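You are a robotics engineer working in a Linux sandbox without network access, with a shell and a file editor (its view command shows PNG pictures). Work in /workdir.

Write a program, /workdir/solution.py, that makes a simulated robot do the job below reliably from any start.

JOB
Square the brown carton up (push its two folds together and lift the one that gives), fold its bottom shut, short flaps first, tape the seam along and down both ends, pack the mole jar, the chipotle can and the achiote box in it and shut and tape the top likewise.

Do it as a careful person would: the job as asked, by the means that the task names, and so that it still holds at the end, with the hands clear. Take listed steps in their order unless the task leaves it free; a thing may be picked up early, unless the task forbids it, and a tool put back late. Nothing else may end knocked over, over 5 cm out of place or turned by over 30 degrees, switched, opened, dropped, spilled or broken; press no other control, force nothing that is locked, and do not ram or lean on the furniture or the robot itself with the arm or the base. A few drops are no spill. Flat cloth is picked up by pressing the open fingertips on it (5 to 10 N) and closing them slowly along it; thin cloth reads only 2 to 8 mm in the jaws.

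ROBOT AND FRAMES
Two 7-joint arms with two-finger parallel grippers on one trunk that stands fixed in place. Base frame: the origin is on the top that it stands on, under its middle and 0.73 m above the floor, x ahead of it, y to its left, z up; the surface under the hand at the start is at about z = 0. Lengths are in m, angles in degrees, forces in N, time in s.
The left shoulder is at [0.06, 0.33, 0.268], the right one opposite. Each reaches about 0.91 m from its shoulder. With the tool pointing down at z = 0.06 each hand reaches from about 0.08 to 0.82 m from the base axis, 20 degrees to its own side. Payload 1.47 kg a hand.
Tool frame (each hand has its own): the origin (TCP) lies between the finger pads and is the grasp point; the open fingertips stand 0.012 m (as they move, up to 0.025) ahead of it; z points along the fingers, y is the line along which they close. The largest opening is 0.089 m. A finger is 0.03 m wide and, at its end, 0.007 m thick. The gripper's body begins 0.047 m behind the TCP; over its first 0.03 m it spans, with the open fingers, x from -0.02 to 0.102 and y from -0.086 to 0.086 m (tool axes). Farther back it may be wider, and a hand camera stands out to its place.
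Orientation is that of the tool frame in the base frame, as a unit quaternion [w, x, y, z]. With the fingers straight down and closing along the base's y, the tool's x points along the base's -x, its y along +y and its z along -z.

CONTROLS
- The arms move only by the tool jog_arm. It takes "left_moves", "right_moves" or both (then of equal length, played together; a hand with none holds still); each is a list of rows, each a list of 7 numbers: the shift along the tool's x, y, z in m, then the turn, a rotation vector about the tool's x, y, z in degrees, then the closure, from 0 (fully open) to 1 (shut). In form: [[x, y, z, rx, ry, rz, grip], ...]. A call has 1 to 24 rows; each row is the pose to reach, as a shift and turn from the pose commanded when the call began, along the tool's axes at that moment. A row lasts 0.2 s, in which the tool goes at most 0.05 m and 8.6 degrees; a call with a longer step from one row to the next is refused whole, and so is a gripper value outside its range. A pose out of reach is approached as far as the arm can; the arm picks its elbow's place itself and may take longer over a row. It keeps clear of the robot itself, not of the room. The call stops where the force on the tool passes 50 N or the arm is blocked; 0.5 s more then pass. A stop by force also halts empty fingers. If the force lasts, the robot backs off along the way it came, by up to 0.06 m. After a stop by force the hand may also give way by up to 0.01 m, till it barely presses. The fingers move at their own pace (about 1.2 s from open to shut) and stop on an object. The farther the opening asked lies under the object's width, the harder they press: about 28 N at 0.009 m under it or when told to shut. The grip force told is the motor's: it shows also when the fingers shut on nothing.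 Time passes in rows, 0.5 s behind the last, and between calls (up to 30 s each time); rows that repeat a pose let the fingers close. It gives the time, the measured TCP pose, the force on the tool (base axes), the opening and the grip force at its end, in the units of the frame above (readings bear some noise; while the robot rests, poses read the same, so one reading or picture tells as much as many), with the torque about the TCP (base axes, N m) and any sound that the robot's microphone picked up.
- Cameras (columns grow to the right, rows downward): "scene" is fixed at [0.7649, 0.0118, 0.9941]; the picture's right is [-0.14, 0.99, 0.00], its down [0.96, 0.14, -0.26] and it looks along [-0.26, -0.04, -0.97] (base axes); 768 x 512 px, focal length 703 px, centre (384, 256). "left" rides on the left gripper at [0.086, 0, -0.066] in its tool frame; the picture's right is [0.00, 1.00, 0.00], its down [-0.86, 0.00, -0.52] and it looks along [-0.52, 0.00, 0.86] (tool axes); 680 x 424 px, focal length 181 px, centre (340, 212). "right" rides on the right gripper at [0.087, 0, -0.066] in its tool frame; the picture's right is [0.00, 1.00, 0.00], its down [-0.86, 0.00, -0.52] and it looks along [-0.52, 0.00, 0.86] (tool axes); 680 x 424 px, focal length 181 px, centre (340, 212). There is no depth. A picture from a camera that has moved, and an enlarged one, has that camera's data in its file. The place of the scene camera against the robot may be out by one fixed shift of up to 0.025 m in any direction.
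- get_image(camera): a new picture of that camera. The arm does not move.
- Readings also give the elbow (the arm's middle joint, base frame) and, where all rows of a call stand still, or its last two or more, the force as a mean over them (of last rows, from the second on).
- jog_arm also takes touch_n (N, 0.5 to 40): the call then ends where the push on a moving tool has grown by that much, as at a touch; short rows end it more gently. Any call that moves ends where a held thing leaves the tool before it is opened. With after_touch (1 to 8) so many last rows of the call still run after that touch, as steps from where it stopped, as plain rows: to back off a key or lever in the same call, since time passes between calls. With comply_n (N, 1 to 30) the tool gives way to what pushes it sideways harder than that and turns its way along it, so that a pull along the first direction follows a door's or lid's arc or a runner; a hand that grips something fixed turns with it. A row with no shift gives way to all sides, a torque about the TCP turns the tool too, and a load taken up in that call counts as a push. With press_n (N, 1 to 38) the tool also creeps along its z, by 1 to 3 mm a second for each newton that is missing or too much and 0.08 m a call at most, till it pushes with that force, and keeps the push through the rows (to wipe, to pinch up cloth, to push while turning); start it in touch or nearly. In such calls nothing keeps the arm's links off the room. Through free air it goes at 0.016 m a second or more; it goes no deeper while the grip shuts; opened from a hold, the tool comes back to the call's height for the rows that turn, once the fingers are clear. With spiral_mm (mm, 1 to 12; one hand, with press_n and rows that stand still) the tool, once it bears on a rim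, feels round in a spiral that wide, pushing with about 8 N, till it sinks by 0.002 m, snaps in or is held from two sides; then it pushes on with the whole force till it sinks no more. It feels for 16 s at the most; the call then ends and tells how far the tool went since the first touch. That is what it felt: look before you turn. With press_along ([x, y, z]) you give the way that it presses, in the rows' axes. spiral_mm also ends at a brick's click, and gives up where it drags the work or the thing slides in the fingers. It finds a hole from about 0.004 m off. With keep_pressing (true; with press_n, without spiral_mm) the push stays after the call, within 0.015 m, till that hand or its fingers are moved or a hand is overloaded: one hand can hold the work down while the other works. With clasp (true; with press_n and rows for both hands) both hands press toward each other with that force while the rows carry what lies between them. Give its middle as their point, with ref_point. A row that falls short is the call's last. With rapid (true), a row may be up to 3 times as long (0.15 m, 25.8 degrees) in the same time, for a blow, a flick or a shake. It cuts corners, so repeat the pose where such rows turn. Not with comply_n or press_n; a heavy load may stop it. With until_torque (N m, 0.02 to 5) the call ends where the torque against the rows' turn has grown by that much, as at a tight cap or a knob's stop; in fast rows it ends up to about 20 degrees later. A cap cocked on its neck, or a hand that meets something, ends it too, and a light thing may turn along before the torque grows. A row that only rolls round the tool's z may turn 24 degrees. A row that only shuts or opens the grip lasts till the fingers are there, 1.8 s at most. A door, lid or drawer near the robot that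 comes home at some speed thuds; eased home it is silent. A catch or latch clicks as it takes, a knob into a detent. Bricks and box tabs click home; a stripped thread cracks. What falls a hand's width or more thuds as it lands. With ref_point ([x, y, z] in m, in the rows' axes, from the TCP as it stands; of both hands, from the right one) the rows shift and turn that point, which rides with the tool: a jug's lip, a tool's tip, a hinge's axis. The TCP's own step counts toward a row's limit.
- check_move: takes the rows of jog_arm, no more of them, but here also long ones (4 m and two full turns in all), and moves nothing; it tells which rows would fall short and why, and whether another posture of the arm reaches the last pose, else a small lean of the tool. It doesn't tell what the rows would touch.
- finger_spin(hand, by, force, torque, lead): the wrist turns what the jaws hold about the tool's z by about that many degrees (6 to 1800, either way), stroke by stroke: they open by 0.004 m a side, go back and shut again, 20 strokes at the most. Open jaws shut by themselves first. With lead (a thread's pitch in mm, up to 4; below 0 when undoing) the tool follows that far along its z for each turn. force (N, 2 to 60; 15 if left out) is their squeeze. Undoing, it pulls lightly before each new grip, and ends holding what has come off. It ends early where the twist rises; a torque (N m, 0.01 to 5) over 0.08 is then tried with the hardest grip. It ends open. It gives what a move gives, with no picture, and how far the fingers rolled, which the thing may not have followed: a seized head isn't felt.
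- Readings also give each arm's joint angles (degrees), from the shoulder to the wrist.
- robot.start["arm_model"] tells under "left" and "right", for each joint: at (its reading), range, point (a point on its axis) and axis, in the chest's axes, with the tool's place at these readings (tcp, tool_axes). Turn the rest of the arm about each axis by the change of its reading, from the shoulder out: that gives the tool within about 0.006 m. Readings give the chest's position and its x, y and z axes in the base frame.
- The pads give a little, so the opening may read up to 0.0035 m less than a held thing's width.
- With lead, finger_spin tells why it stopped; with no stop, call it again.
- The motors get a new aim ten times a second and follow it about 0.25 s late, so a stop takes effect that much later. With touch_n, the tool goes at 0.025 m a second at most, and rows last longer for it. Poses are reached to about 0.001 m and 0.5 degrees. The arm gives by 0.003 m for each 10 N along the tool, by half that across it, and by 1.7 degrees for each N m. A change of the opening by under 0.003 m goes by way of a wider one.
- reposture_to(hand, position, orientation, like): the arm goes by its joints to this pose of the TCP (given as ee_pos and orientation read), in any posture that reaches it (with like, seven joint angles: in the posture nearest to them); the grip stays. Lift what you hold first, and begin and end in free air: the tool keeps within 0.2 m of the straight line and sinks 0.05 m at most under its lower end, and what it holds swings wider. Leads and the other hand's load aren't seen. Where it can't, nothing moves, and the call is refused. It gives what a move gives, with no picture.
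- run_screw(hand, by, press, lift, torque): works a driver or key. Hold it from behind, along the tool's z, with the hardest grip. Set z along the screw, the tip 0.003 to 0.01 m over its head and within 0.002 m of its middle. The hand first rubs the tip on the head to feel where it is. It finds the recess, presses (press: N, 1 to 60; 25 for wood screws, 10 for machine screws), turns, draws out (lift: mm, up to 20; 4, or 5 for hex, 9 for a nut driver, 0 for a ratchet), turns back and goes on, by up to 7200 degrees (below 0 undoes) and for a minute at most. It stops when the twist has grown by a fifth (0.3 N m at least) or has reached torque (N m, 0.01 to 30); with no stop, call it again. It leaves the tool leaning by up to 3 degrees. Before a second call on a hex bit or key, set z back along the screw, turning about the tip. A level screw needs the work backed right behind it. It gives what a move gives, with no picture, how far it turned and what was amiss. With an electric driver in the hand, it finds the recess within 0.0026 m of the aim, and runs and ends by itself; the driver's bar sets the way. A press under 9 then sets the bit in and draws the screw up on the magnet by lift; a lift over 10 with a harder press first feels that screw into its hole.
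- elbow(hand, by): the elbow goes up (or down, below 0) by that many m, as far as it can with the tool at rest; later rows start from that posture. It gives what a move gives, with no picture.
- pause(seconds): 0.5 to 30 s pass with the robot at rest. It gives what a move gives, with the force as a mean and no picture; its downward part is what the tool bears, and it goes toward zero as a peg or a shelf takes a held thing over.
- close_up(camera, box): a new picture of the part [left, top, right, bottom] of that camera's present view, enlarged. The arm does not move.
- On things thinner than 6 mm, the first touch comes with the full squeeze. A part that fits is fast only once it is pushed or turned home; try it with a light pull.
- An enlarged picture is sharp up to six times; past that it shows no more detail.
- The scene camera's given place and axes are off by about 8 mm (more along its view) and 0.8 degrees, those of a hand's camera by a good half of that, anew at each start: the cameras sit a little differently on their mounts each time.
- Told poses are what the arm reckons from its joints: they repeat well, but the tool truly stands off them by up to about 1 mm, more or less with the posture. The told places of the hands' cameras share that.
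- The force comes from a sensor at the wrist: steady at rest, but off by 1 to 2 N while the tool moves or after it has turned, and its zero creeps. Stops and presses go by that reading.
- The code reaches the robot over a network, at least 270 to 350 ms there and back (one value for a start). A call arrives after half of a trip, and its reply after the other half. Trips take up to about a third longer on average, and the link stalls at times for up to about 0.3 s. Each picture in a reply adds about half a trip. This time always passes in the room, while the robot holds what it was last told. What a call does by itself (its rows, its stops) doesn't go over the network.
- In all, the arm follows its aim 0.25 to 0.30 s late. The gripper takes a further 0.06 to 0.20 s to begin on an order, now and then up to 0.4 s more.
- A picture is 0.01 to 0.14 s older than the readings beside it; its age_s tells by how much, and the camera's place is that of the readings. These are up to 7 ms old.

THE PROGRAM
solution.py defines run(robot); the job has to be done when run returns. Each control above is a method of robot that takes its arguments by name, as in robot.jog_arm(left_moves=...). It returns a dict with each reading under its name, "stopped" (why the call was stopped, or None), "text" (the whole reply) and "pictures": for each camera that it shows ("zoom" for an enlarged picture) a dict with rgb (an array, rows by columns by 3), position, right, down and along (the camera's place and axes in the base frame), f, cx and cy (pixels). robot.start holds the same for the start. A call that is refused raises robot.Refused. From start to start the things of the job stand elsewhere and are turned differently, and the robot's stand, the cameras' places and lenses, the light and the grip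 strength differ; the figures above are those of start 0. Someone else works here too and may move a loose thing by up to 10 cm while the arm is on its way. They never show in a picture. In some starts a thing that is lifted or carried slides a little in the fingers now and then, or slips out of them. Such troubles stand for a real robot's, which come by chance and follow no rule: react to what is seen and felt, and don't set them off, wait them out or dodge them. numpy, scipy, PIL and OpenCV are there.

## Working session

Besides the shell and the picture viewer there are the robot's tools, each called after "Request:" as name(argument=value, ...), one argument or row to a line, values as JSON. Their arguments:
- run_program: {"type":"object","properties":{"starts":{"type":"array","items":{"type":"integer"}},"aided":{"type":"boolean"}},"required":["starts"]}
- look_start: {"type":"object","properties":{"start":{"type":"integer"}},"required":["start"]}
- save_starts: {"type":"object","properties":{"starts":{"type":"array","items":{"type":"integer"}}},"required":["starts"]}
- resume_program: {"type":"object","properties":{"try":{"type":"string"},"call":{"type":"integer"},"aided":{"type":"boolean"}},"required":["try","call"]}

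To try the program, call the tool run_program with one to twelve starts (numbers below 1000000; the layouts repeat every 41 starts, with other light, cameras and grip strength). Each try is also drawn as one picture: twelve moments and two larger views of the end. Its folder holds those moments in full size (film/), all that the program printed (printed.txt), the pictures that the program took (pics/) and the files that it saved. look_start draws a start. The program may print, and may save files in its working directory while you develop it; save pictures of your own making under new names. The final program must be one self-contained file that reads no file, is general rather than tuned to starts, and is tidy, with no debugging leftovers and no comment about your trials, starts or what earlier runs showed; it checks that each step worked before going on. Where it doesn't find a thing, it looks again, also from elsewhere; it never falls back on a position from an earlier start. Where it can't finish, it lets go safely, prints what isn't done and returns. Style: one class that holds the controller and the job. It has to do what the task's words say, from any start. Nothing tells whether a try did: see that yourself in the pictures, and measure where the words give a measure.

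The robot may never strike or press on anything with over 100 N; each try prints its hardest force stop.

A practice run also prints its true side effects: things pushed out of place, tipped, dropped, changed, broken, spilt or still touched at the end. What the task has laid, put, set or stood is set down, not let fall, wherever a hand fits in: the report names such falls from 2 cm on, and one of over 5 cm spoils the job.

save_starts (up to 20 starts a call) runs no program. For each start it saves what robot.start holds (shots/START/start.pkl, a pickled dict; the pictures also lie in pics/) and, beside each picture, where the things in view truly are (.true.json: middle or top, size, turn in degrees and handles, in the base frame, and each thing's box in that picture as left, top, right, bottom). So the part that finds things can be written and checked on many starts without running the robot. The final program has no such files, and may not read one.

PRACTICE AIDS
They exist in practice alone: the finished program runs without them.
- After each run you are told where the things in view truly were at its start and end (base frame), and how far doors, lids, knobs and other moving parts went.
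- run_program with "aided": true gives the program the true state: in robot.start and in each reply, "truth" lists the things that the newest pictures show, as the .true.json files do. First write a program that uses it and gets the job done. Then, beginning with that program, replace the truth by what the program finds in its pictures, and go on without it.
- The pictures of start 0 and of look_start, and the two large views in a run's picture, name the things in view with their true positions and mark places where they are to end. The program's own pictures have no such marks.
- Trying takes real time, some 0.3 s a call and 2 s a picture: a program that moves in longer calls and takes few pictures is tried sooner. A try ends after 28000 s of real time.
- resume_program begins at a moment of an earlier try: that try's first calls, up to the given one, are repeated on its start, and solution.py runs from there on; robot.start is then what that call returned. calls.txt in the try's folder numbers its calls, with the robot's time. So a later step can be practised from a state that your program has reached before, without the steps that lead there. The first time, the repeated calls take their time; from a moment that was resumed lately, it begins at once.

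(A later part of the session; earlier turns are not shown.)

```bash
cd /workdir && python3 - <<'EOF'
import sys; sys.path.insert(0,'dev')
from ed import *
sub('/workdir/dev/dry.py',"glob.glob('/workdir/src/*.py')","glob.glob('/workdir/%s/*.py'%os.environ.get('SRC','src'))",
"""        buf=io.StringIO(); bad=False
        with contextlib.redirect_stdout(buf):
            try: f()
            except ns['Trouble'] as e: print('TROUBLE',e,[x.name for x in traceback.extract_tb(e.__traceback__)][1:]); bad=True
""","""        buf=io.StringIO(); bad=False; m=d.robot; del rec[:]
        S[k]=pickle.loads(pickle.dumps(({a:b for a,b in d.__dict__.items() if a not in ('robot','reply','arm')},m.q,m.g,m.cmd)))
        with contextlib.redirect_stdout(buf):
            try: f()
            except ns['Trouble'] as e: print('TROUBLE',e,[x.name for x in traceback.extract_tb(e.__traceback__)][1:]); bad=True
        buf=io.StringIO(''.join(l for l in buf.getvalue().splitlines(True) if not re.match('no glide|reach 0.[2-4]',l)))
        if rec and not bad: out+=risk(d,rec)
""",
"""start,last=a; ns,d=make(start); T=time.process_time(); out=''
""","""start,last=a; ns,d=make(start); T=time.process_time(); out=''; S={}; rec=record(d)
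""","""        if bad: break
""","""        if bad: break
    if 'SRC' not in os.environ: pickle.dump(S,open('/workdir/dev/drystates/drystate_%d.pkl'%start,'wb'))
""",
"def one(a):","""def record(d):
    m=d.robot; rec=[]
    def wrap(f):
        def g(**k):
            q0=m.q['right'][0].copy(); c0=m.cmd['right']; r=f(**k); q1=m.q['right'][0]
            if 'right' in d.held and 'roll' not in [x.name for x in traceback.extract_stack()]:
                from scipy.spatial.transform import Rotation as Rot
                if 'hand' in k: rows=list(zip(*m.arm['right'].pose(np.linspace(q0,q1,int(3+np.abs(q1-q0).max()/10))[1:])))
                else: rows=[(c0[0]+c0[1]@x[:3],c0[1]@Rot.from_rotvec(x[3:6],degrees=True).as_matrix()) for x in k.get('right_moves',[])]
                rec.extend(rows+rows[-1:]*4)
            return r
        return g
    m.jog_arm=wrap(m.jog_arm); m.reposture_to=wrap(m.reposture_to); return rec
def risk(d,rec):
    up=np.mean([R[2,2]>-.8 for _,R in rec])*.2*len(rec)
    if not os.environ.get('RISK'): return ' <%.0f>'%up
    import dropsim; rng=np.random.default_rng(0); N=int(os.environ['RISK'])
    E=np.array([dropsim.drop(rec,k,d.deck(),d.pose['carton'],d.pose['tape gun'][0]+.12,rng) for k in np.linspace(8,len(rec)-18,N)])
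    return ' <%.0f: %.0f%%>'%(up,100*np.mean(E[:,2]<-.02))
def one(a):""")
EOF
time SRC=src_064 RISK=60 timeout 280 python3 dev/dry.py 1,3,8,12,24,36,10,20; time RISK=60 timeout 280 python3 dev/dry.py 1,3,8,12,24,36,10,20
```

```text
1: cpu 36 (0.54 0.00 97) <14: 17%> (0.54 0.00 97) <14: 8%> (0.52 0.00 123) <17: 25%> (0.52 0.00 123) <17: 27%>
3: cpu 38 (0.53 -0.00 95) <17: 10%> (0.53 -0.00 95) <17: 12%>
   [14] place 0.4 [ 0.552 -0.001 -65 ] (0.55 -0.00 115) <17: 33%>
   [18] place 0.37 [ 0.521 0.028 -65 ] (0.52 0.03 115) <18: 28%>
8: cpu 45 (0.54 0.02 115) <17: 20%> (0.54 0.02 115) <17: 22%> (0.60 -0.01 115) <17: 28%> (0.60 -0.01 115) <17: 25%>
12: cpu 35 (0.58 -0.03 97) <17: 3%> (0.58 -0.03 97) <17: 2%> (0.58 -0.06 115) <20: 12%> (0.58 -0.06 115) <20: 12%>
24: cpu 45 (0.51 -0.09 115) <14: 20%> (0.51 -0.09 115) <14: 18%>
   [9] reach 0.19 left carton gap 0.086 ball 17 slack 8 haste 23 [-61 13 91 151 13 -15 97] (0.50 -0.12 123) <11: 8%> (0.50 -0.12 123) <11: 8%>
36: cpu 61 (0.58 -0.00 123) <17: 38%> (0.58 -0.00 123) <17: 38%> (0.60 0.03 123) <18: 30%> (0.60 0.03 123) <18: 30%>
10: cpu 36 (0.56 -0.06 106) <17: 23%> (0.56 -0.06 106) <17: 23%> (0.55 -0.06 123) <15: 33%> (0.55 -0.06 123) <15: 32%>
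20: cpu 39 (0.52 0.02 95) <11: 3%>
   [7] reach 0.05 right leaflet gap 0.012 ball 1 slack 23 haste 44 [ 10 -20 34 158 41 3 137] (0.52 0.02 95) <11: 2%>
   [14] place 0.25 [ 0.545 -0.001 -83 ] (0.55 -0.00 97) <15: 5%> (0.54 0.02 115) <18: 20%>
1: cpu 31 (0.53 0.00 95) <14: 3%> (0.53 0.00 95) <14: 7%> (0.51 0.03 95) <19: 0%> (0.51 0.03 95) <19: 2%>
3: cpu 34 (0.53 -0.00 95) <14: 20%> (0.53 -0.00 95) <14: 15%> (0.53 -0.00 95) <17: 23%> (0.53 -0.00 95) <17: 23%>
8: cpu 35 (0.55 -0.01 95) <12: 5%> (0.55 -0.01 95) <12: 5%> (0.53 0.02 95) <21: 0%> (0.53 0.02 95) <22: 0%>
12: cpu 36 (0.49 -0.06 95) <20: 0%> (0.50 -0.06 102) <21: 17%> (0.53 -0.06 123) <11: 23%> (0.53 -0.06 123) <11: 23%>
24: cpu 52 (0.45 -0.09 95) <21: 17%> (0.45 -0.09 95) <21: 13%> (0.49 -0.06 116) <17: 32%> (0.49 -0.06 116) <10: 18%>
36: cpu 52 (0.53 -0.00 95) <14: 3%> (0.53 -0.00 95) <14: 2%> (0.55 -0.00 102) <20: 23%> (0.56 -0.03 95) <22: 2%>
   [19] reach 0.17 right room gap 0.028 ball 7 slack 7 haste 9 [ 69 -22 -64 144 -168 27 158]
10: cpu 32 (0.49 -0.06 102) <18: 5%> (0.49 -0.06 102) <18: 3%> (0.49 -0.09 116) <10: 25%> (0.49 -0.09 116) <10: 25%>
20: cpu 33 (0.52 0.02 95) <15: 3%> (0.52 0.02 95) <15: 3%> (0.54 -0.00 95) <15: 8%> (0.54 -0.00 95) <15: 10%>
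real	3m3.517s
user	5m36.596s
sys	0m0.321s

real	2m36.936s
user	5m4.585s
sys	0m0.295s
```

```bash
cd /workdir && cat > dev/riskview.py <<'EOF'
import sys; sys.path.insert(0,'/workdir/dev')
from drystate import *
import io,contextlib,dropsim
def one(a):
    start,k=map(int,a.split(':')); ns,d=at(start,k); rec=record(d); Q=[]
    f=d.robot.reposture_to
    def g(**k):
        if d.held: Q.append((len(rec),d.joints('right').round(),np.round(k['like'])))
        return f(**k)
    d.robot.reposture_to=g
    with contextlib.redirect_stdout(io.StringIO()): d.tape_half()
    edge=d.pose['tape gun'][0]+.12; rng=np.random.default_rng(0); o='%s edge %.2f tilt %.0f carton %s\n'%(a,edge,d.gun_tilt,d.pose['carton'])
    for k in range(8,len(rec)//2,5):
        E=np.array([dropsim.drop(rec,k+rng.random()*2,d.deck(),d.pose['carton'],edge,rng) for _ in range(5)]); p,R=rec[k]; G=R@ns['rot'](ns['Y'],d.gun_tilt)
        o+='%3d tcp %s nose %s axis %s floor %d\n'%(k,(p-(edge,0,0)).round(2),(-G[:,0]).round(1),G[:,2].round(1),(E[:,2]<-.02).sum())
    for q in Q[:len(Q)//2]: o+='%s %s %s\n'%q
    return o
if __name__=='__main__':
    from multiprocessing import Pool
    for o in Pool(2).imap(one,sys.argv[1:]): print(re.sub(r'(?<=\d)\.(?=[ \]])','',re.sub(r' +',' ',o)))
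EOF
python3 dev/riskview.py 24:6 3:17 10:17 12:8
```

```text
24:6 edge 0.76 tilt 18 carton [ 0.452 -0.09 95 ]
 8 tcp [-0.16 -0.43 0.12] nose [-1 0.1 0 ] axis [-0 0 -1] floor 0
 13 tcp [-0.15 -0.34 0.21] nose [-0.9 -0.1 -0.4] axis [ 0.3 0.3 -0.9] floor 0
 18 tcp [-0.15 -0.3 0.27] nose [-0.7 -0.2 -0.7] axis [ 0.5 0.5 -0.7] floor 0
 23 tcp [-0.2 -0.26 0.37] nose [-0.3 -0.3 -0.9] axis [ 0.8 0.5 -0.4] floor 1
 28 tcp [-0.22 -0.27 0.38] nose [-0.2 -0.3 -0.9] axis [ 0.8 0.5 -0.3] floor 4
 33 tcp [-0.22 -0.32 0.38] nose [-0.1 -0 -1 ] axis [ 0.9 0.3 -0.1] floor 0
 38 tcp [-0.23 -0.33 0.38] nose [-0.1 0.1 -1 ] axis [ 1 0.3 -0.1] floor 0
 43 tcp [-0.25 -0.37 0.34] nose [-0 0.3 -1 ] axis [ 1 0 -0] floor 0
 48 tcp [-0.27 -0.35 0.33] nose [-0 0.2 -1 ] axis [ 1 0.1 -0 ] floor 0
 53 tcp [-0.29 -0.32 0.32] nose [-0 0.1 -1 ] axis [ 1 0.1 -0 ] floor 0
 58 tcp [-0.29 -0.33 0.32] nose [-0 0.1 -1 ] axis [ 1 0.1 -0 ] floor 0
 63 tcp [-0.29 -0.29 0.32] nose [-0 0.1 -1 ] axis [ 1 0.1 -0 ] floor 0
 68 tcp [-0.29 -0.29 0.38] nose [-0 0.1 -1 ] axis [ 1 0.1 -0 ] floor 0
 73 tcp [-0.3 -0.27 0.4 ] nose [-0 0.1 -1 ] axis [ 1 0.1 -0 ] floor 0
 78 tcp [-0.3 -0.26 0.39] nose [-0 0.1 -1 ] axis [ 1 0.1 -0 ] floor 1
11 [-3 35 -9 86 3 78 -8] [ -4 2 -0 114 31 53 -44]
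20 [ -4 2 -0 114 31 53 -44] [ -5 -30 8 141 60 28 -80]
29 [ -5 -30 8 141 60 28 -80] [ -7 -32 8 145 92 19 -94]
38 [ -7 -32 8 145 92 19 -94] [ -9 -35 7 149 124 11 -108]
47 [ -9 -35 7 149 124 11 -108] [ -2 -43 8 157 141 9 -130]

3:17 edge 0.70 tilt 18 carton [ 0.535 -0.004 -85 ]
 8 tcp [-0.16 -0.36 0.12] nose [-1 0.1 0 ] axis [-0 0 -1] floor 0
 13 tcp [-0.16 -0.34 0.16] nose [-1 0.1 -0.3] axis [ 0.3 0.1 -1 ] floor 0
 18 tcp [-0.16 -0.33 0.18] nose [-0.9 0.1 -0.3] axis [ 0.4 0.2 -0.9] floor 0
 23 tcp [-0.16 -0.3 0.22] nose [-0.7 0.3 -0.7] axis [ 0.7 0.2 -0.6] floor 0
 28 tcp [-0.15 -0.3 0.22] nose [-0.6 0.3 -0.7] axis [ 0.8 0.1 -0.6] floor 0
 33 tcp [-0.15 -0.29 0.22] nose [-0.5 0.2 -0.9] axis [ 0.9 0.1 -0.5] floor 0
 38 tcp [-0.15 -0.28 0.24] nose [-0.3 0.2 -0.9] axis [ 0.9 0 -0.3] floor 0
 43 tcp [-0.16 -0.27 0.24] nose [-0.3 0.2 -0.9] axis [ 1 0 -0.3] floor 2
 48 tcp [-0.15 -0.24 0.24] nose [-0 0.1 -1 ] axis [ 1 0.1 -0 ] floor 3
 53 tcp [-0.15 -0.24 0.24] nose [-0 0.1 -1 ] axis [ 1 0.1 -0 ] floor 5
 58 tcp [-0.15 -0.22 0.24] nose [-0 0.1 -1 ] axis [ 1 0.1 -0 ] floor 5
 63 tcp [-0.16 -0.2 0.24] nose [-0 0.1 -1 ] axis [ 1 0.1 -0 ] floor 1
 68 tcp [-0.16 -0.2 0.32] nose [-0 0.1 -1 ] axis [ 1 0.1 -0 ] floor 5
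 73 tcp [-0.16 -0.18 0.31] nose [-0 0.1 -1 ] axis [ 1 0.1 -0 ] floor 3
 78 tcp [-0.17 -0.05 0.34] nose [-0 0.1 -1 ] axis [ 1 0.1 -0 ] floor 4
11 [ 40 33 -52 104 24 75 -18] [ 40 4 -45 122 18 54 -11]
19 [ 40 4 -45 122 18 54 -11] [ 34 -15 -32 145 16 17 -5]
28 [ 34 -15 -32 145 16 17 -5] [ 32 -13 -26 153 14 -6 -2]
36 [ 32 -13 -26 153 14 -6 -2] [ 30 -11 -19 160 12 -28 1]
44 [ 30 -11 -19 160 12 -28 1] [ 23 5 -9 161 7 -58 7]

10:17 edge 0.74 tilt 18 carton [ 0.486 -0.089 -64 ]
 8 tcp [-0.16 -0.42 0.12] nose [-1 -0.1 0 ] axis [-0 -0 -1] floor 0
 13 tcp [-0.16 -0.39 0.15] nose [-0.9 -0.1 -0.3] axis [ 0.3 0.1 -0.9] floor 0
 18 tcp [-0.16 -0.35 0.19] nose [-0.6 -0 -0.8] axis [ 0.8 0.3 -0.6] floor 0
 23 tcp [-0.16 -0.3 0.24] nose [-0.1 0.1 -1 ] axis [ 0.9 0.4 -0 ] floor 4
 28 tcp [-0.16 -0.29 0.24] nose [-0.1 0.1 -1 ] axis [ 0.9 0.4 -0 ] floor 3
 33 tcp [-0.17 -0.27 0.24] nose [-0.1 0.1 -1 ] axis [ 0.9 0.4 -0 ] floor 2
 38 tcp [-0.17 -0.27 0.32] nose [-0.1 0.1 -1 ] axis [ 0.9 0.4 -0 ] floor 3
 43 tcp [-0.18 -0.25 0.31] nose [-0.1 0.1 -1 ] axis [ 0.9 0.4 -0 ] floor 2
 48 tcp [-0.25 -0.1 0.34] nose [-0.1 0.1 -1 ] axis [ 0.9 0.4 -0 ] floor 0

12:8 edge 0.83 tilt 14 carton [ 0.499 -0.061 -78 ]
 8 tcp [-0.16 -0.48 0.12] nose [-0.9 0.4 0 ] axis [-0 0 -1] floor 0
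 13 tcp [-0.15 -0.43 0.2 ] nose [-1 0.2 -0.2] axis [ 0.3 0.3 -0.9] floor 0
 18 tcp [-0.15 -0.41 0.23] nose [-0.9 0.2 -0.3] axis [ 0.4 0.4 -0.8] floor 0
 23 tcp [-0.16 -0.38 0.34] nose [-0.7 0.2 -0.7] axis [ 0.7 0.6 -0.5] floor 1
 28 tcp [-0.17 -0.37 0.39] nose [-0.5 0.2 -0.8] axis [ 0.8 0.5 -0.3] floor 2
 33 tcp [-0.2 -0.37 0.41] nose [-0.3 0.2 -0.9] axis [ 0.9 0.5 -0.2] floor 1
 38 tcp [-0.27 -0.41 0.41] nose [-0.1 0.1 -1 ] axis [ 1 0.2 -0 ] floor 0
 43 tcp [-0.26 -0.38 0.4 ] nose [-0 0.1 -1 ] axis [ 1 0.2 -0 ] floor 0
 48 tcp [-0.29 -0.29 0.32] nose [-0 0.1 -1 ] axis [ 1 0.2 -0 ] floor 0
 53 tcp [-0.29 -0.29 0.32] nose [-0 0.1 -1 ] axis [ 1 0.2 -0 ] floor 0
 58 tcp [-0.3 -0.27 0.32] nose [-0 0.1 -1 ] axis [ 1 0.2 -0 ] floor 0
 63 tcp [-0.3 -0.26 0.32] nose [-0 0.1 -1 ] axis [1 0.2 0 ] floor 0
 68 tcp [-0.3 -0.25 0.4 ] nose [-0 0.1 -1 ] axis [1 0.2 0 ] floor 0
 73 tcp [-0.3 -0.23 0.39] nose [-0 0.1 -1 ] axis [1 0.2 0 ] floor 0
 78 tcp [-0.33 -0.1 0.43] nose [-0 0.1 -1 ] axis [1 0.2 0 ] floor 4
 83 tcp [-0.3 -0.24 0.42] nose [-0 0.1 -1 ] axis [1 0.2 0 ] floor 0
11 [-13 52 -2 56 3 86 5] [-19 32 3 76 28 74 -21]
19 [-19 32 3 76 28 74 -21] [-25 13 8 97 52 62 -47]
27 [-25 13 8 97 52 62 -47] [-31 -7 13 117 77 50 -73]
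35 [-31 -7 13 117 77 50 -73] [-37 -27 18 137 101 38 -99]
43 [-37 -27 18 137 101 38 -99] [ -27 -30 30 150 140 29 -125]
```

```bash
cd /workdir && python3 - <<'EOF'
import sys; sys.path.insert(0,'dev')
from ed import *
cut('d_find','    def best_place(',None,'''    def best_place(self, headings, *needs):
        """A pose for the carton in which the hands have room for each (way, options) that is needed.

        For taping, its right end should be well back from the table's edge, so that the gun cannot fall to the floor."""
        def cost(pose):
            far = max(norm(pose[:2] - arm.points[0, :2]) for arm in self.arm.values())
            out = pose[0] + 0.35 * abs(cos(pose[2])) if headings is TAPING else 0
            return abs(far - 0.58) + 0.2 * abs(pose[1]) + 3 * self.crowding(pose) + 1.5 * out

        now, places = self.pose["carton"], []
        for (rank, turn), y, margin in product(enumerate(headings), np.arange(-0.21, 0.1, 0.03), (0.015, 0.04, 0.075, 0.11)):
            pose = self.off_leaflet(vec(0.43 + margin, y, now[2] + wrap(turn - now[2], 180)), margin)
            places.append((cost(pose) + 0.012 * rank, pose))
        if self.form != "lying tube" and min(abs(wrap(turn - now[2], 180)) for turn in headings) < 6:
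            places.append((cost(now) - 0.07, now))
        places = [pose for _, pose in sorted(places, key=lambda p: p[0])]
        best, choice = -np.inf, None
        for pose in places[:150 if headings is TAPING else 40]:
            self.note("carton", pose)
            mark = np.inf
            for way, options in needs:
                if mark > best:
                    mark = min(mark, self.choose(partial(way, pose), options, best=best)[1])
            if mark > best:
                best, choice = mark, pose
            if best > ROOMY - 0.1:
                break
        self.note("carton", now)
        if best < 0.4: print("place", round(best, 2), choice)  # DEV
        return choice
''')
EOF
time RISK=60 timeout 560 python3 dev/dry.py 1,3,8,12,24,36,10,20,0,21,30,15
```

```text
1: cpu 35 (0.45 -0.09 95) <24: 25%> (0.45 -0.09 95) <20: 5%> (0.51 0.06 95) <18: 0%> (0.51 0.00 95) <19: 0%>
3: cpu 34 (0.53 -0.00 95) <14: 20%> (0.53 -0.00 95) <14: 17%> (0.53 -0.00 95) <16: 30%> (0.53 -0.00 95) <13: 33%>
8: cpu 36 (0.50 -0.04 95) <14: 2%> (0.50 -0.04 95) <14: 2%> (0.54 0.05 95) <20: 2%> (0.54 0.08 95) <19: 2%>
12: cpu 47 (0.49 -0.09 95) <23: 15%> (0.49 -0.09 95) <24: 13%> (0.56 -0.06 102) <17: 0%> (0.51 -0.12 109) <10: 0%>
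24: cpu 43 (0.45 -0.09 95) <19: 15%> (0.45 -0.09 95) <22: 17%> (0.48 -0.09 109) <16: 23%> (0.48 -0.09 109) <18: 27%>
36: cpu 62 (0.53 -0.00 95) <14: 2%> (0.53 -0.00 95) <14: 2%> (0.53 -0.03 95) <19: 2%> (0.53 -0.12 95) <20: 0%>
10: cpu 42 (0.45 -0.12 95) <19: 15%> (0.45 -0.12 95) <19: 13%> (0.49 -0.12 102) <16: 17%> (0.49 -0.12 102) <17: 30%>
20: cpu 32 (0.52 0.02 95) <14: 2%> (0.52 0.02 95) <15: 5%> (0.48 0.06 95) <25: 0%> (0.48 0.06 95) <25: 2%>
0: cpu 36 (0.46 -0.12 95) <22: 23%> (0.46 -0.12 95) <20: 30%> (0.52 -0.12 95)
   [17] right room gap -0.010 ball 7 slack 17 haste 16 [ 83 -38 -88 164 1 -52 -32]; TROUBLE the right arm would hit something ['tape_half', 'lay_strip', 'move', 'guard']
21: cpu 37 (0.52 -0.02 95) <10: 2%> (0.52 -0.02 95) <10: 2%> (0.53 0.01 95) <19: 10%>
   [18] reach 0.19 left leaflet gap 0.014 ball 14 slack 8 haste 15 [-25 10 51 140 -8 18 167] (0.54 0.03 95) <23: 0%>
30: cpu 147 (0.62 -0.09 123) <15: 17%>
   [7] reach 0.17 left leaflet gap 0.013 ball 14 slack 13 haste 20 [-152 -44 162 73 53 55 29] (0.62 -0.09 123) <15: 18%>
   [14] place 0.24 [ 0.684 -0.035 -71 ] (0.68 -0.03 109) <20: 3%>
   [18] place 0.26 [ 0.684 -0.035 -71 ]; reach 0.15 left leaflet gap 0.023 ball 14 slack 7 haste 22 [ 86 41 -55 119 7 15 168]; reach 0.12 right leaflet gap 0.013 ball 7 slack 6 haste 20 [ 1 66 22 36 5 73 50] (0.68 -0.03 109) <20: 7%>
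15: cpu 32 (0.46 -0.09 95) <17: 3%> (0.46 -0.09 95) <17: 3%> (0.50 -0.12 102) <16: 23%> (0.50 -0.12 102) <16: 27%>
real	5m41.927s
user	9m42.822s
sys	0m0.364s
```

```bash
cd /workdir && cat > /tmp/g1.py <<'EOF'
import sys; sys.path.insert(0,'/workdir/dev')
from drystate import *
import io,contextlib
def one(start):
  o=io.StringIO()
  with contextlib.redirect_stdout(o):
   for k in (6,17):
    ns,d=at(start,k); moved=ns['moved']; UP=ns['UP']
    g=d.gun_grasp(d.pose['tape gun'],d.gun_tilt)[0]; S=[s['right'] for s in d.strip_way(d.pose['carton'])]
    d.held['right']='tape gun'; del d.things['tape gun']
    path=[moved(g,0,1.),moved(g,.08*UP,1.)]+S
    m,t=d.plan('right',path,d.standing('left'))
    print(start,k,d.gun_tilt,d.pose['carton'].round(2),'hand %.3f mark %.2f'%(d.hand_gap('right',path[1:3],avoid=d.standing('left')),m),end=' '); d.explain('right',t)
  return o.getvalue()
if __name__=='__main__':
    from multiprocessing import Pool
    for o in Pool(2).imap(one,[1,3,8,12,24,36,10,20,0,21,15]): print(re.sub(r'(?<=\d)\.(?=[ \]])','',re.sub(r' +',' ',o)),end='')
EOF
python3 /tmp/g1.py; sed -n 150,206p src/a_geom.py
```

```text
1 6 18 [ 0.44 -0.09 95 ] hand 0.021 mark 0.11 right leaflet gap 0.010 ball 1 slack 20 haste 35 [ -13 -48 19 161 130 14 -111]
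1 17 18 [ 0.5 0.06 -85 ] hand 0.009 mark -0.07 right leaflet gap 0.002 ball 1 slack 5 haste 45 [-48 -10 87 157 37 -47 2]
3 6 18 [ 0.53 -0 95 ] hand 0.021 mark 0.45 right room gap 0.027 ball 10 slack 18 haste 24 [131 22 -87 109 117 -28 -76]
3 17 18 [ 0.53 -0 -85 ] hand 0.008 mark 0.59 right leaflet gap 0.035 ball 2 slack 20 haste 20 [ 16 -3 -6 161 4 -38 7]
8 6 18 [ 0.5 -0.04 95 ] hand 0.021 mark 0.31 right leaflet gap 0.020 ball 14 slack 15 haste 32 [-24 -25 33 166 -9 -38 28]
8 17 18 [ 0.54 0.05 -85 ] hand 0.011 mark -0.16 right leaflet gap -0.003 ball 13 slack 15 haste 31 [122 59 -94 140 160 21 -93]
12 6 14 [ 0.49 -0.09 95 ] hand 0.021 mark 0.39 right leaflet gap 0.030 ball 3 slack 24 haste 34 [ -30 -43 32 157 140 26 -117]
12 17 14 [ 0.56 -0.06 -78 ] hand 0.012 mark 0.16 right leaflet gap 0.013 ball 13 slack 22 haste 27 [-19 1 63 142 43 -46 -18]
24 6 18 [ 0.45 -0.09 95 ] hand 0.021 mark 0.35 right leaflet gap 0.022 ball 1 slack 21 haste 30 [ -16 -47 21 160 130 16 -111]
24 17 18 [ 0.48 -0.09 -71 ] hand 0.011 mark 0.42 right leaflet gap 0.026 ball 1 slack 20 haste 31 [ -22 -40 55 147 155 15 -116]
36 6 18 [ 0.53 -0 95 ] hand 0.021 mark 0.32 right leaflet gap 0.021 ball 14 slack 21 haste 34 [-20 -15 31 160 -0 -39 17]
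36 17 18 [ 0.53 -0.03 -85 ] hand 0.007 mark -0.15 right leaflet gap 0.001 ball 14 slack 13 haste 34 [ 85 -12 -77 159 9 -38 -9]
10 6 18 [ 0.45 -0.12 95 ] hand 0.021 mark 0.52 right room gap 0.031 ball 6 slack 20 haste 25 [ -13 -46 12 161 124 17 -112]
10 17 18 [ 0.49 -0.12 -78 ] hand 0.008 mark 0.38 right leaflet gap 0.032 ball 1 slack 12 haste 31 [ -25 -40 55 146 163 11 -122]
20 6 14 [ 0.52 0.02 95 ] hand 0.021 mark 0.17 right leaflet gap 0.013 ball 2 slack 20 haste 16 [ 15 -10 9 161 22 -48 -1]
20 17 14 [ 0.48 0.06 -85 ] hand 0.007 mark -0.41 right leaflet gap -0.015 ball 13 slack 16 haste 51 [ 74 -3 -46 165 26 -52 -2]
0 6 18 [ 0.46 -0.12 95 ] hand 0.021 mark 0.19 right room gap 0.015 ball 7 slack 8 haste 25 [ 45 -45 -32 173 33 -35 -37]
0 17 18 [ 0.52 -0.12 -85 ] hand 0.009 mark 0.61 right room gap 0.035 ball 10 slack 20 haste 25 [ 137 48 -109 140 155 10 -101]
21 6 18 [ 0.52 -0.02 95 ] hand 0.021 mark 0.39 right leaflet gap 0.025 ball 2 slack 20 haste 26 [ 53 -19 -34 161 24 -42 -16]
21 17 18 [ 0.53 0.01 -85 ] hand 0.008 mark -0.17 right leaflet gap -0.003 ball 13 slack 7 haste 32 [111 -8 -80 157 30 -54 -11]
15 6 18 [ 0.46 -0.09 95 ] hand 0.021 mark 0.61 right room gap 0.036 ball 6 slack 21 haste 25 [ -21 -47 26 160 129 19 -107]
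15 17 18 [ 0.5 -0.12 -78 ] hand 0.005 mark 0.52 right leaflet gap 0.032 ball 16 slack 16 haste 29 [ -29 -41 59 145 159 13 -117]

    def __init__(self, model, chest):
        self.at, self.range = np.array(model["at"]), np.array(model["range"]).T
        self.points, self.axes = np.array(model["point"]) + chest, unit(model["axis"])
        self.tcp = np.array(model["tcp"]) + chest
        self.tool = Rotation.from_matrix(np.array(model["tool_axes"]).T).as_matrix()
        self.skew = np.cross(np.eye(3)[None], self.axes[:, None])
        self.link, self.radii = ARM_BALLS[:, 0].astype(int), ARM_BALLS[:, 4]
        R, t = self.links(np.zeros((1, 7)))
        places = self.points[0] + ARM_BALLS[:, 1:4] * (1, np.sign(self.points[0, 1]), 1)
        self.local = np.einsum("sji,sj->si", R[0, self.link], places - t[0, self.link])

    def links(self, q):
        angle = (q - self.at)[..., None, None]
        R = np.eye(3) + sin(angle) * self.skew + (1 - cos(angle)) * (self.skew @ self.skew)
        t = self.points - np.einsum("nkij,kj->nki", R, self.points)
        for k in range(1, 7):
            t[:, k] = t[:, k - 1] + np.einsum("nij,nj->ni", R[:, k - 1], t[:, k])
            R[:, k] = R[:, k - 1] @ R[:, k]
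        return R, t

    def pose(self, q):
        R, t = self.links(q)
        return R[:, 6] @ self.tcp + t[:, 6], R[:, 6] @ self.tool

    def balls(self, q):
        R, t = self.links(q)
        return np.einsum("nsij,sj->nsi", R[:, self.link], self.local) + t[:, self.link]

    def solve(self, q, place, axes, rounds, turned=True):
        """Moves the postures to a tool pose, or only to its place, by the least joint motion; also gives the error left."""
        for k in range(rounds + 1):
            R, t = self.links(q)
            tcp = R[:, 6] @ self.tcp + t[:, 6]
            twist = Rotation.from_matrix(axes @ np.swapaxes(R[:, 6] @ self.tool, 1, 2)).as_rotvec()
            error = np.hstack([place - tcp, twist * turned])
            if k == rounds or np.abs(error).max() < 3e-4:
                break
            spin = np.einsum("nkij,kj->nki", R, self.axes)
            lever = tcp[:, None] - np.einsum("nkij,kj->nki", R, self.points) - t
            Jt = np.concatenate([np.cross(spin, lever), spin * turned], 2)
            dq = np.degrees(Jt @ np.linalg.solve(np.swapaxes(Jt, 1, 2) @ Jt + 2e-5 * np.eye(6), error[..., None]))[..., 0]
            dq *= np.minimum(1, 25 / (np.abs(dq).max(1, keepdims=True) + 1e-9))
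            q = np.clip(q + dq, *self.range)
        return q, np.abs(error).max(1)

    def postures(self, place, axes, near, rng, tries=120):
        """Distinct postures that reach a tool pose."""
        seeds = rng.uniform([-100, -60, -110, 40, -170, -70, -170], [100, 70, 110, 150, 170, 130, 170], (tries, 7))
        q, error = self.solve(np.vstack([near, near + rng.normal(0, 20, (15, 7)), seeds]), place, axes, 22)
        q = q[(error < 1e-3) & (np.abs(q[:, 0]) < 115) & (np.abs(q[:, 2]) < 115)]
        return q[np.sort(np.unique(np.round(q / 14), axis=0, return_index=True)[1])]

    def slack(self, q):
        """Degrees left to the nearest joint limit, to a stretched elbow or to a locked shoulder."""
        return np.minimum.reduce([np.minimum(q - self.range[0], self.range[1] - q).min(-1), q[..., 3] - 30,
                                  np.hypot(q[..., 1], np.abs(q[..., 2]) - 90) - 5])
```

```bash
cd /workdir && python3 - <<'EOF'
import sys; sys.path.insert(0,'dev')
from ed import *
sub('d_find','''        """A pose for the carton in which the hands have room for each (way, options) that is needed.
''','''        """A pose for the carton in which the hands have room for each (way, options) that is needed, and its mark.
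''','''        return choice
''','''        return choice.copy(), best
''','''            out = pose[0] + 0.35 * abs(cos(pose[2])) if headings is TAPING else 0
            return abs(far - 0.58) + 0.2 * abs(pose[1]) + 3 * self.crowding(pose) + 1.5 * out
''','''            out = pose[0] + 0.45 * abs(cos(pose[2])) if headings is TAPING else 0
            return abs(far - 0.58) + 0.2 * abs(pose[1]) + 3 * self.crowding(pose) + out
''','''        for pose in places[:150 if headings is TAPING else 40]:
''','''        for pose in places[:130] if headings is TAPING else places[:9] + places[9:60:3]:
''','''            if best > ROOMY - 0.1:
''','''            if best > (0.4 if headings is TAPING else 0.5):
''')
sub('e_job','''    def set_for(self, headings, *needs, near=None):
        """Moves the carton, if need be, to where the hands have room for what is needed; near picks which way round."""
        goal = self.best_place(headings, *needs).copy()
        if near is not None:
            goal[2] += 180 * round((near - goal[2]) / 180)
        if (goal != self.pose["carton"]).any():
            self.swivel(goal)
''','''    def set_for(self, headings, *needs):
        """Moves the carton, if need be, to where the hands have room for what is needed."""
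        self.swivel(self.best_place(headings, *needs)[0])
''','''        for _ in range(6):
            now = self.pose["carton"]
''','''        if (goal == self.pose["carton"]).all():
            return
        for _ in range(6):
            now = self.pose["carton"]
''')
cut('e_job','    def gun_grasp(','    @staticmethod\n    def somersault(','''    def gun_grasp(self, pose, tilt, onward=False):
        """The hand at the gun's handle with a tilt, lifting it and, if onward, going straight on to lay a strip."""
        place = placed(as_it_lies(vec(GUN_GRIP - 0.02 * (self.lie == "upside down"), 0, 0.029), self.lie), pose) + 0.008 * UP
        way = [(place + rise * UP, frame(-UP, -axes_of(pose)[1]) @ rot(Y, -tilt), 0.35) for rise in (0, 0.08)]
        return way + onward * [step["right"] for step in self.strip_way(self.pose["carton"])]

    def hold_for_gun(self, holds, enough):
        """The first of the holds (tilt, onward) that suits the gun where it lies, and its mark."""
        return self.choose(self.gun_way, holds, ("tape gun", "carton", "table"), enough=enough)

    def gun_way(self, hold):
        return [{"right": w} for w in self.gun_grasp(self.pose["tape gun"], *hold)]

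''')
sub('e_job','self.take_gun(CARRYING_TILTS)\n        self.set_down','self.take_gun(CARRYING)\n        self.set_down',
'self.tilt_for_gun(CARRYING_TILTS, 0.2)','self.hold_for_gun(CARRYING, 0.2)','self.take_gun(CARRYING_TILTS)','self.take_gun(CARRYING)',
'''    def take_gun(self, tilts):''','''    def take_gun(self, holds):''',
'''        self.gun_tilt = self.take("right", "tape gun", self.gun_grasp, tilts)
''','''        self.gun_tilt, _ = self.take("right", "tape gun", lambda pose, hold: self.gun_grasp(pose, *hold),
                                     lambda _: self.hold_for_gun(holds, 0.22)[:1])
''',
'''        gripped = self.take_gun(lambda _: self.tilt_for_gun([t for t in TAPING_TILTS if t <= self.taping_tilt], 0.15)[:1])
''','''        self.gun_tilt = self.taping_tilt
        gripped = self.take_gun([(self.gun_tilt, True)] + [(tilt, False) for tilt in TAPING_TILTS if tilt <= self.gun_tilt])
''')
cut('e_job','    def face_the_gun(',None,'''    def set_for_tape(self, near, *needs):
        """Sets the carton for a strip, if possible where the gun has a straight way to it; near picks which way round."""
        self.gun_tilt = self.taping_tilt = self.hold_for_gun([(tilt, False) for tilt in TAPING_TILTS], 0.42)[0][0]
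        goal, mark = self.best_place(TAPING, (lambda _, hold: self.gun_way(hold), [(self.gun_tilt, True)]), *needs)
        if mark < 0.25:
            goal = self.best_place(TAPING, (self.strip_way, [None]), *needs)[0]
        self.swivel(goal + (0, 0, 180 * round((near - goal[2]) / 180)))

    def face_the_gun(self):
        self.set_for_tape(self.pose["carton"][2], (self.long_flap_way, [None]), (partial(self.short_flap_way, 0, 150, 0.07), (0, 12, 24)))

    def turn_round(self):
        self.set_for_tape(self.taped_at - 180)

''')
sub('b_sight','''TAPING_TILTS, CARRYING_TILTS = (18, 14, 10, 5, 0, -6, -12), (0, -6, -12, -24, 10)
''','''TAPING_TILTS, CARRYING = (18, 14, 10, 5, 0, -6, -12), [(tilt, False) for tilt in (0, -6, -12, -24, 10)]
''')
sub('c_motion','lead + path, other)[0][0] > 0.25:','lead + path, other)[0][0] > 0.15:','avoid=other) > 0.008 and','avoid=other) > 0.002 and')
EOF
time RISK=60 timeout 570 python3 dev/dry.py 1,3,8,12,24,36,10,20,0,21,15,26
```

```text
multiprocessing.pool.RemoteTraceback: 
"""
Traceback (most recent call last):
  File "/workdir/dev/dry.py", line 75, in one
    try: f()
         ~^^
  File "/tmp/dry_src_38.py", line 1207, in square
    self.raise_walls()
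    ~~~~~~~~~~~~~~~~^^
  File "/tmp/dry_src_38.py", line 1158, in raise_walls
    steps = self.approach("carton", self.raising, [end])[0]
            ~~~~~~~~~~~~~^^^^^^^^^^^^^^^^^^^^^^^^^^^^^^^
  File "/tmp/dry_src_38.py", line 978, in approach
    option = self.choose(partial(way, was), options(was) if callable(options) else options,
             ~~~~~~~~~~~^^^^^^^^^^^^^^^^^^^^^^^^^^^^^^^^^^^^^^^^^^^^^^^^^^^^^^^^^^^^^^^^^^^
  File "/tmp/dry_src_38.py", line 805, in choose
    steps = way(option)
  File "/tmp/dry_src_38.py", line 1149, in raising
    steps.append(self.fold_step(wall + (end - wall) * share ** 2, angle, np.interp(angle, (8, 45, 88), (-0.014, -0.004, 0.0))))
                                        ~~~~^~~~~~
ValueError: setting an array element with a sequence. The requested array has an inhomogeneous shape after 1 dimensions. The detected shape was (2,) + inhomogeneous part.
"""

The above exception was the direct cause of the following exception:

Traceback (most recent call last):
  File "/workdir/dev/dry.py", line 88, in <module>
    for o in Pool(2).imap(one,[(s,last) for s in starts]): print(o,flush=True)
             ~~~~~~~~~~~~^^^^^^^^^^^^^^^^^^^^^^^^^^^^^^^^
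ValueError: setting an array element with a sequence. The requested array has an inhomogeneous shape after 1 dimensions. The detected shape was (2,) + inhomogeneous part.

real	0m1.666s
user	0m2.770s
sys	0m0.137s
```

```bash
cd /workdir && python3 - <<'EOF'
import sys; sys.path.insert(0,'dev')
from ed import *
sub('e_job','''partial(self.tipping, *self.tips()[0])))
''','''partial(self.tipping, *self.tips()[0])))[0]
''')
EOF
time RISK=60 timeout 570 python3 dev/dry.py 1,3,8,12,24,36,10,20,0,21,15,26
```

```text
1: cpu 38
   [3] place 0.14 [ 0.526 0.001 95 ] (0.53 0.00 95) <12: 5%>
   [7] place 0.14 [ 0.526 0.001 95 ] (0.53 0.00 95) <10: 5%>
   [14] place 0.14 [ 0.526 0.001 -85 ] (0.51 -0.03 95) <22: 40%>
   [18] place 0.14 [ 0.47 -0.09 -85 ] (0.54 0.00 95) <13: 28%>
3: cpu 33
   [3] place 0.14 [ 0.535 -0.004 95 ] (0.53 -0.00 95) <13: 13%>
   [7] place 0.14 [ 0.47 -0.09 95 ] (0.53 -0.00 95) <23: 35%>
   [10] route [ 33 42 -48 94 70 97 57] [-107 -25 102 141 104 75 -12] [0.035 0.03 ] 95 63; TROUBLE there is no free way for the right arm ['tip_over', 'carry', 'approach', 'reach', 'route', 'route', 'route', 'route']
8: cpu 42
   [3] place 0.14 [ 0.553 -0.011 95 ] (0.55 -0.01 95) <12: 5%>
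   [7] place 0.14 [ 0.553 -0.011 95 ] (0.55 -0.01 95) <12: 5%>
   [14] place 0.14 [ 0.497 -0.095 -85 ] (0.53 0.02 95) <22: 3%>
   [18] place 0.14 [ 0.497 -0.095 -85 ] (0.53 -0.04 95) <22: 27%>
12: cpu 51
   [3] place 0.14 [ 0.486 -0.061 95 ] (0.49 -0.06 95) <19: 2%>
   [7] place 0.14 [ 0.486 -0.061 95 ] (0.49 -0.06 95) <19: 2%>
   [14] place 0.14 [ 0.581 -0.031 -85 ] (0.51 -0.06 109) <19: 5%>
   [18] place 0.14 [ 0.581 -0.031 -85 ] (0.51 -0.06 109) <20: 12%>
24: cpu 60
   [3] place 0.14 [ 0.452 -0.09 95 ] (0.45 -0.09 95) <15: 5%>
   [7] place 0.14 [ 0.452 -0.09 95 ] (0.45 -0.09 95) <14: 10%>
   [8] reach 0.19 right leaflet gap 0.015 ball 1 slack 20 haste 25 [ -20 -48 25 161 127 19 -105]
   [14] place 0.14 [ 0.496 -0.06 -75 ] (0.50 -0.06 105) <17: 8%>
   [18] place 0.14 [ 0.496 -0.06 -75 ] (0.50 -0.06 105) <20: 23%>
36: cpu 64
   [3] place 0.14 [ 0.534 -0.002 95 ] (0.53 -0.00 95) <10: 2%>
   [7] place 0.14 [ 0.534 -0.002 95 ] (0.53 -0.00 95) <14: 2%>
   [14] place 0.14 [ 0.532 -0.122 -85 ] (0.53 -0.03 95) <22: 32%>
   [18] place 0.14 [ 0.558 -0.092 -85 ] (0.56 -0.03 95) <19: 0%>
10: cpu 47
   [3] place 0.14 [ 0.496 -0.058 95 ] (0.50 -0.06 95) <14: 3%>
   [7] place 0.14 [ 0.496 -0.058 95 ] (0.50 -0.06 95) <14: 5%>
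   [14] place 0.14 [ 0.51 -0.09 -85 ] (0.49 -0.09 102) <10: 10%>
   [18] place 0.14 [ 0.488 -0.089 -78 ] (0.52 -0.06 102) <17: 17%>
20: cpu 43
   [3] place 0.14 [ 0.521 0.021 95 ] (0.52 0.02 95) <11: 5%>
   [7] place 0.14 [ 0.521 0.021 95 ] (0.52 0.02 95) <11: 7%>
   [14] place 0.14 [ 0.521 0.021 -85 ] (0.54 -0.00 95) <11: 7%>
   [18] place 0.14 [ 0.511 0.029 -85 ] (0.54 -0.00 95) <11: 10%>
0: cpu 60
   [3] place 0.14 [ 0.513 -0.104 95 ] (0.51 -0.10 95) <12: 5%>
   [7] place 0.14 [ 0.513 -0.104 95 ] (0.51 -0.10 95) <12: 5%>
   [14] place 0.14 [ 0.488 -0.124 -85 ] (0.50 -0.07 95) <24: 25%>
   [18] place 0.14 [ 0.468 -0.095 -85 ] (0.50 -0.07 95) <19: 28%>
21: cpu 40
   [3] place 0.14 [ 0.524 -0.023 95 ] (0.52 -0.02 95) <10: 2%>
   [7] place 0.14 [ 0.524 -0.023 95 ] (0.52 -0.02 95) <12: 2%>
   [14] place 0.14 [ 0.476 -0.189 -85 ] (0.50 -0.11 95) <19: 0%>
   [18] place 0.14 [ 0.524 -0.023 -85 ]; reach -0.18 left leaflet gap 0.008 ball 13 slack -1 haste 16 [-150 -69 136 29 48 107 58]; TROUBLE the left arm has no room to work ['turn_round', 'set_for_tape', 'swivel', 'carry', 'approach', 'reach'] (0.53 -0.03 45)
15: cpu 46
   [3] place 0.14 [ 0.503 -0.057 95 ] (0.50 -0.06 95) <14: 5%>
   [7] place 0.14 [ 0.503 -0.057 95 ] (0.50 -0.06 95) <14: 5%>
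   [14] place 0.14 [ 0.462 -0.179 -85 ] (0.46 -0.21 95) <10: 0%>
   [18] place 0.14 [ 0.463 -0.209 -85 ] (0.55 -0.06 95) <24: 50%>
26: cpu 70
   [3] place 0.14 [ 0.54 -0.034 95 ] (0.54 -0.03 95) <15: 0%>
   [7] place 0.14 [ 0.54 -0.034 95 ] (0.54 -0.03 95) <17: 3%>
   [14] place 0.14 [ 0.505 -0.21 -85 ] (0.57 0.01 95) <21: 3%>
   [18] place 0.14 [ 0.445 -0.21 -71 ] (0.57 0.01 95) <21: 0%>
real	5m21.583s
user	9m56.612s
sys	0m0.444s
```

```bash
cd /workdir && python3 - <<'EOF'
import sys; sys.path.insert(0,'dev')
from ed import *
sub('e_job','''(lambda _, hold: self.gun_way(hold), [(self.gun_tilt, True)])''','''(lambda _, hold: self.gun_way(hold)[1:], [(self.gun_tilt, True)])''',
'''            for x, aside in product((goal[0], 0.5), (0, 0.04, -0.04)) if not last else ():
                stop = self.off_leaflet(vec(x, goal[1] + aside, 90 + 45 * np.sign(lead) - skew))
                needs = self.clasp_needs(partial(course, skew, stop))
                mark = min(self.choose(partial(way, now), styles, best=best)[1] for way, styles in needs)
                if mark > best and (not aside or gap_to_blocks(self.rim(stop), 0, self.blocks(("carton", "table", "leaflet"))) > 0.025):
                    best, end = mark, stop
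''','''            for x, aside in product((goal[0], 0.5, min(goal[0] + 0.04, self.table_end)), (0, 0.04, -0.04)) if not last else ():
                stop = self.off_leaflet(vec(x, goal[1] + aside, 90 + 45 * np.sign(lead) - skew))
                if aside and gap_to_blocks(self.rim(stop), 0, self.blocks(("carton", "table", "leaflet"))) < 0.025:
                    continue
                holds = (now, partial(course, skew, stop)), (stop, partial(course, skew - 90 * np.sign(lead), stop + (0, 0, lead)))
                mark = self.least_mark([(partial(way, pose), styles) for pose, hold in holds for way, styles in self.clasp_needs(hold)], best)
                if mark > best:
                    best, end = mark, stop
''')
sub('d_find','''            mark = np.inf
            for way, options in needs:
                if mark > best:
                    mark = min(mark, self.choose(partial(way, pose), options, best=best)[1])
''','''            mark = self.least_mark([(partial(way, pose), options) for way, options in needs], best)
''')
s=open('src/c_motion.py').read()
s+='''
    def least_mark(self, needs, best):
        """The least of the marks for each (way, options); it is only worked out as long as it is over best."""
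        mark = np.inf
        for way, options in needs:
            if mark > best:
                mark = min(mark, self.choose(way, options, best=best)[1])
        return mark
'''
open('src/c_motion.py','w').write(s)
EOF
time RISK=60 timeout 570 python3 dev/dry.py 1,3,8,12,24,36,10,20,0,21,15,26
```

```text
1: cpu 33 (0.53 0.00 95) <12: 5%> (0.53 0.00 95) <12: 7%> (0.54 0.00 95) <14: 28%> (0.54 0.00 95) <14: 35%>
3: cpu 31 (0.53 -0.00 95) <14: 15%> (0.54 -0.03 95) <12: 20%>
   [10] route [ 28 42 -45 92 68 98 57] [-109 -37 98 140 106 88 -10] [0.035 0.03 ] 87 75; TROUBLE there is no free way for the right arm ['tip_over', 'carry', 'approach', 'reach', 'route', 'route', 'route', 'route']
8: cpu 41 (0.55 -0.01 95) <10: 5%> (0.55 -0.01 95) <12: 5%> (0.51 -0.10 102) <10: 7%> (0.54 -0.07 102) <17: 20%>
12: cpu 49 (0.48 -0.12 95) <15: 5%> (0.48 -0.12 95) <16: 3%> (0.59 -0.03 102) <10: 18%> (0.59 -0.03 102) <10: 20%>
24: cpu 53 (0.45 -0.12 95) <14: 10%> (0.45 -0.12 95) <14: 12%> (0.49 -0.09 102) <10: 7%> (0.55 -0.09 95) <15: 22%>
36: cpu 63 (0.53 -0.00 95) <10: 2%> (0.53 -0.03 95) <10: 2%> (0.57 -0.03 102) <18: 7%> (0.59 -0.06 95) <25: 38%>
10: cpu 42 (0.45 -0.12 95) <14: 12%> (0.45 -0.12 95) <14: 8%> (0.47 -0.15 102) <10: 3%> (0.47 -0.15 102) <10: 3%>
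20: cpu 53 (0.52 0.02 95) <11: 5%> (0.52 0.02 95) <11: 7%> (0.55 0.06 95) <15: 10%>
   [18] place 0.28 [ 0.461 -0.093 -57 ] (0.46 -0.09 123) <11: 8%>
0: cpu 6 (0.51 -0.10 95)
   [6] right room gap -0.001 ball 7 slack 18 haste 14 [ 64 -42 -54 163 31 -40 -46]; TROUBLE the right arm would hit something ['tape_half', 'lay_strip', 'move', 'guard']
21: cpu 42 (0.52 -0.02 95) <10: 2%> (0.52 -0.02 95) <10: 3%> (0.47 -0.22 95) <10: 0%>
   [18] reach 0.01 left leaflet gap 0.006 ball 14 slack 3 haste 16 [-63 -33 114 117 28 37 172] (0.47 -0.22 95) <10: 0%>
15: cpu 33 (0.50 -0.06 95) <14: 3%> (0.50 -0.06 95) <14: 8%> (0.47 -0.15 102) <10: 8%> (0.47 -0.15 102) <10: 8%>
26: cpu 83 (0.47 -0.21 109) <11: 2%> (0.47 -0.21 109) <11: 2%>
   [14] reach -0.07 left carton gap 0.001 ball 17 slack 49 haste 6 [ 16 8 16 132 59 49 113] (0.46 -0.18 116) <11: 0%> (0.46 -0.18 116) <11: 0%>
real	5m5.066s
user	8m50.012s
sys	0m0.445s
```

```bash
cd /workdir && python3 - <<'EOF'
import sys; sys.path.insert(0,'dev')
from ed import *
sub('e_job','''        return [{"right": self.roller_at(*w, pose)} for w in track]
''','''        return [{"right": self.roller_at(*w, pose)} for w in track + track[:1]]
''','self.move(steps[-2:] + steps[:1], step=0.03)','self.move(steps[-3:], step=0.03)')
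EOF
time timeout 570 python3 dev/dry.py 0,13,31,3; ./go.sh 0 99
```

```text
0: cpu 46 (0.51 -0.10 95) <10> (0.51 -0.10 95) <10> (0.52 -0.15 95) <19> (0.53 -0.10 95) <14>
13: cpu 47 (0.52 -0.06 95) <12> (0.52 -0.06 95) <12> (0.54 -0.09 95) <17>
   [18] reach 0.17 left room gap 0.013 ball 6 slack 8 haste 17 [-64 -36 113 115 33 39 167] (0.47 -0.21 95) <10>
31: cpu 32 (0.49 -0.07 95) <12> (0.49 -0.07 95) <12> (0.59 -0.01 95) <13> (0.59 -0.01 95) <13>
3: cpu 24 (0.53 -0.00 95) <14> (0.54 -0.03 95) <12>
   [10] route [ 28 42 -45 92 68 98 57] [-109 -37 98 140 106 88 -10] [0.035 0.03 ] 87 75; TROUBLE there is no free way for the right arm ['tip_over', 'carry', 'approach', 'reach', 'route', 'route', 'route', 'route']
real	1m21.321s
user	2m30.994s
sys	0m0.391s
```

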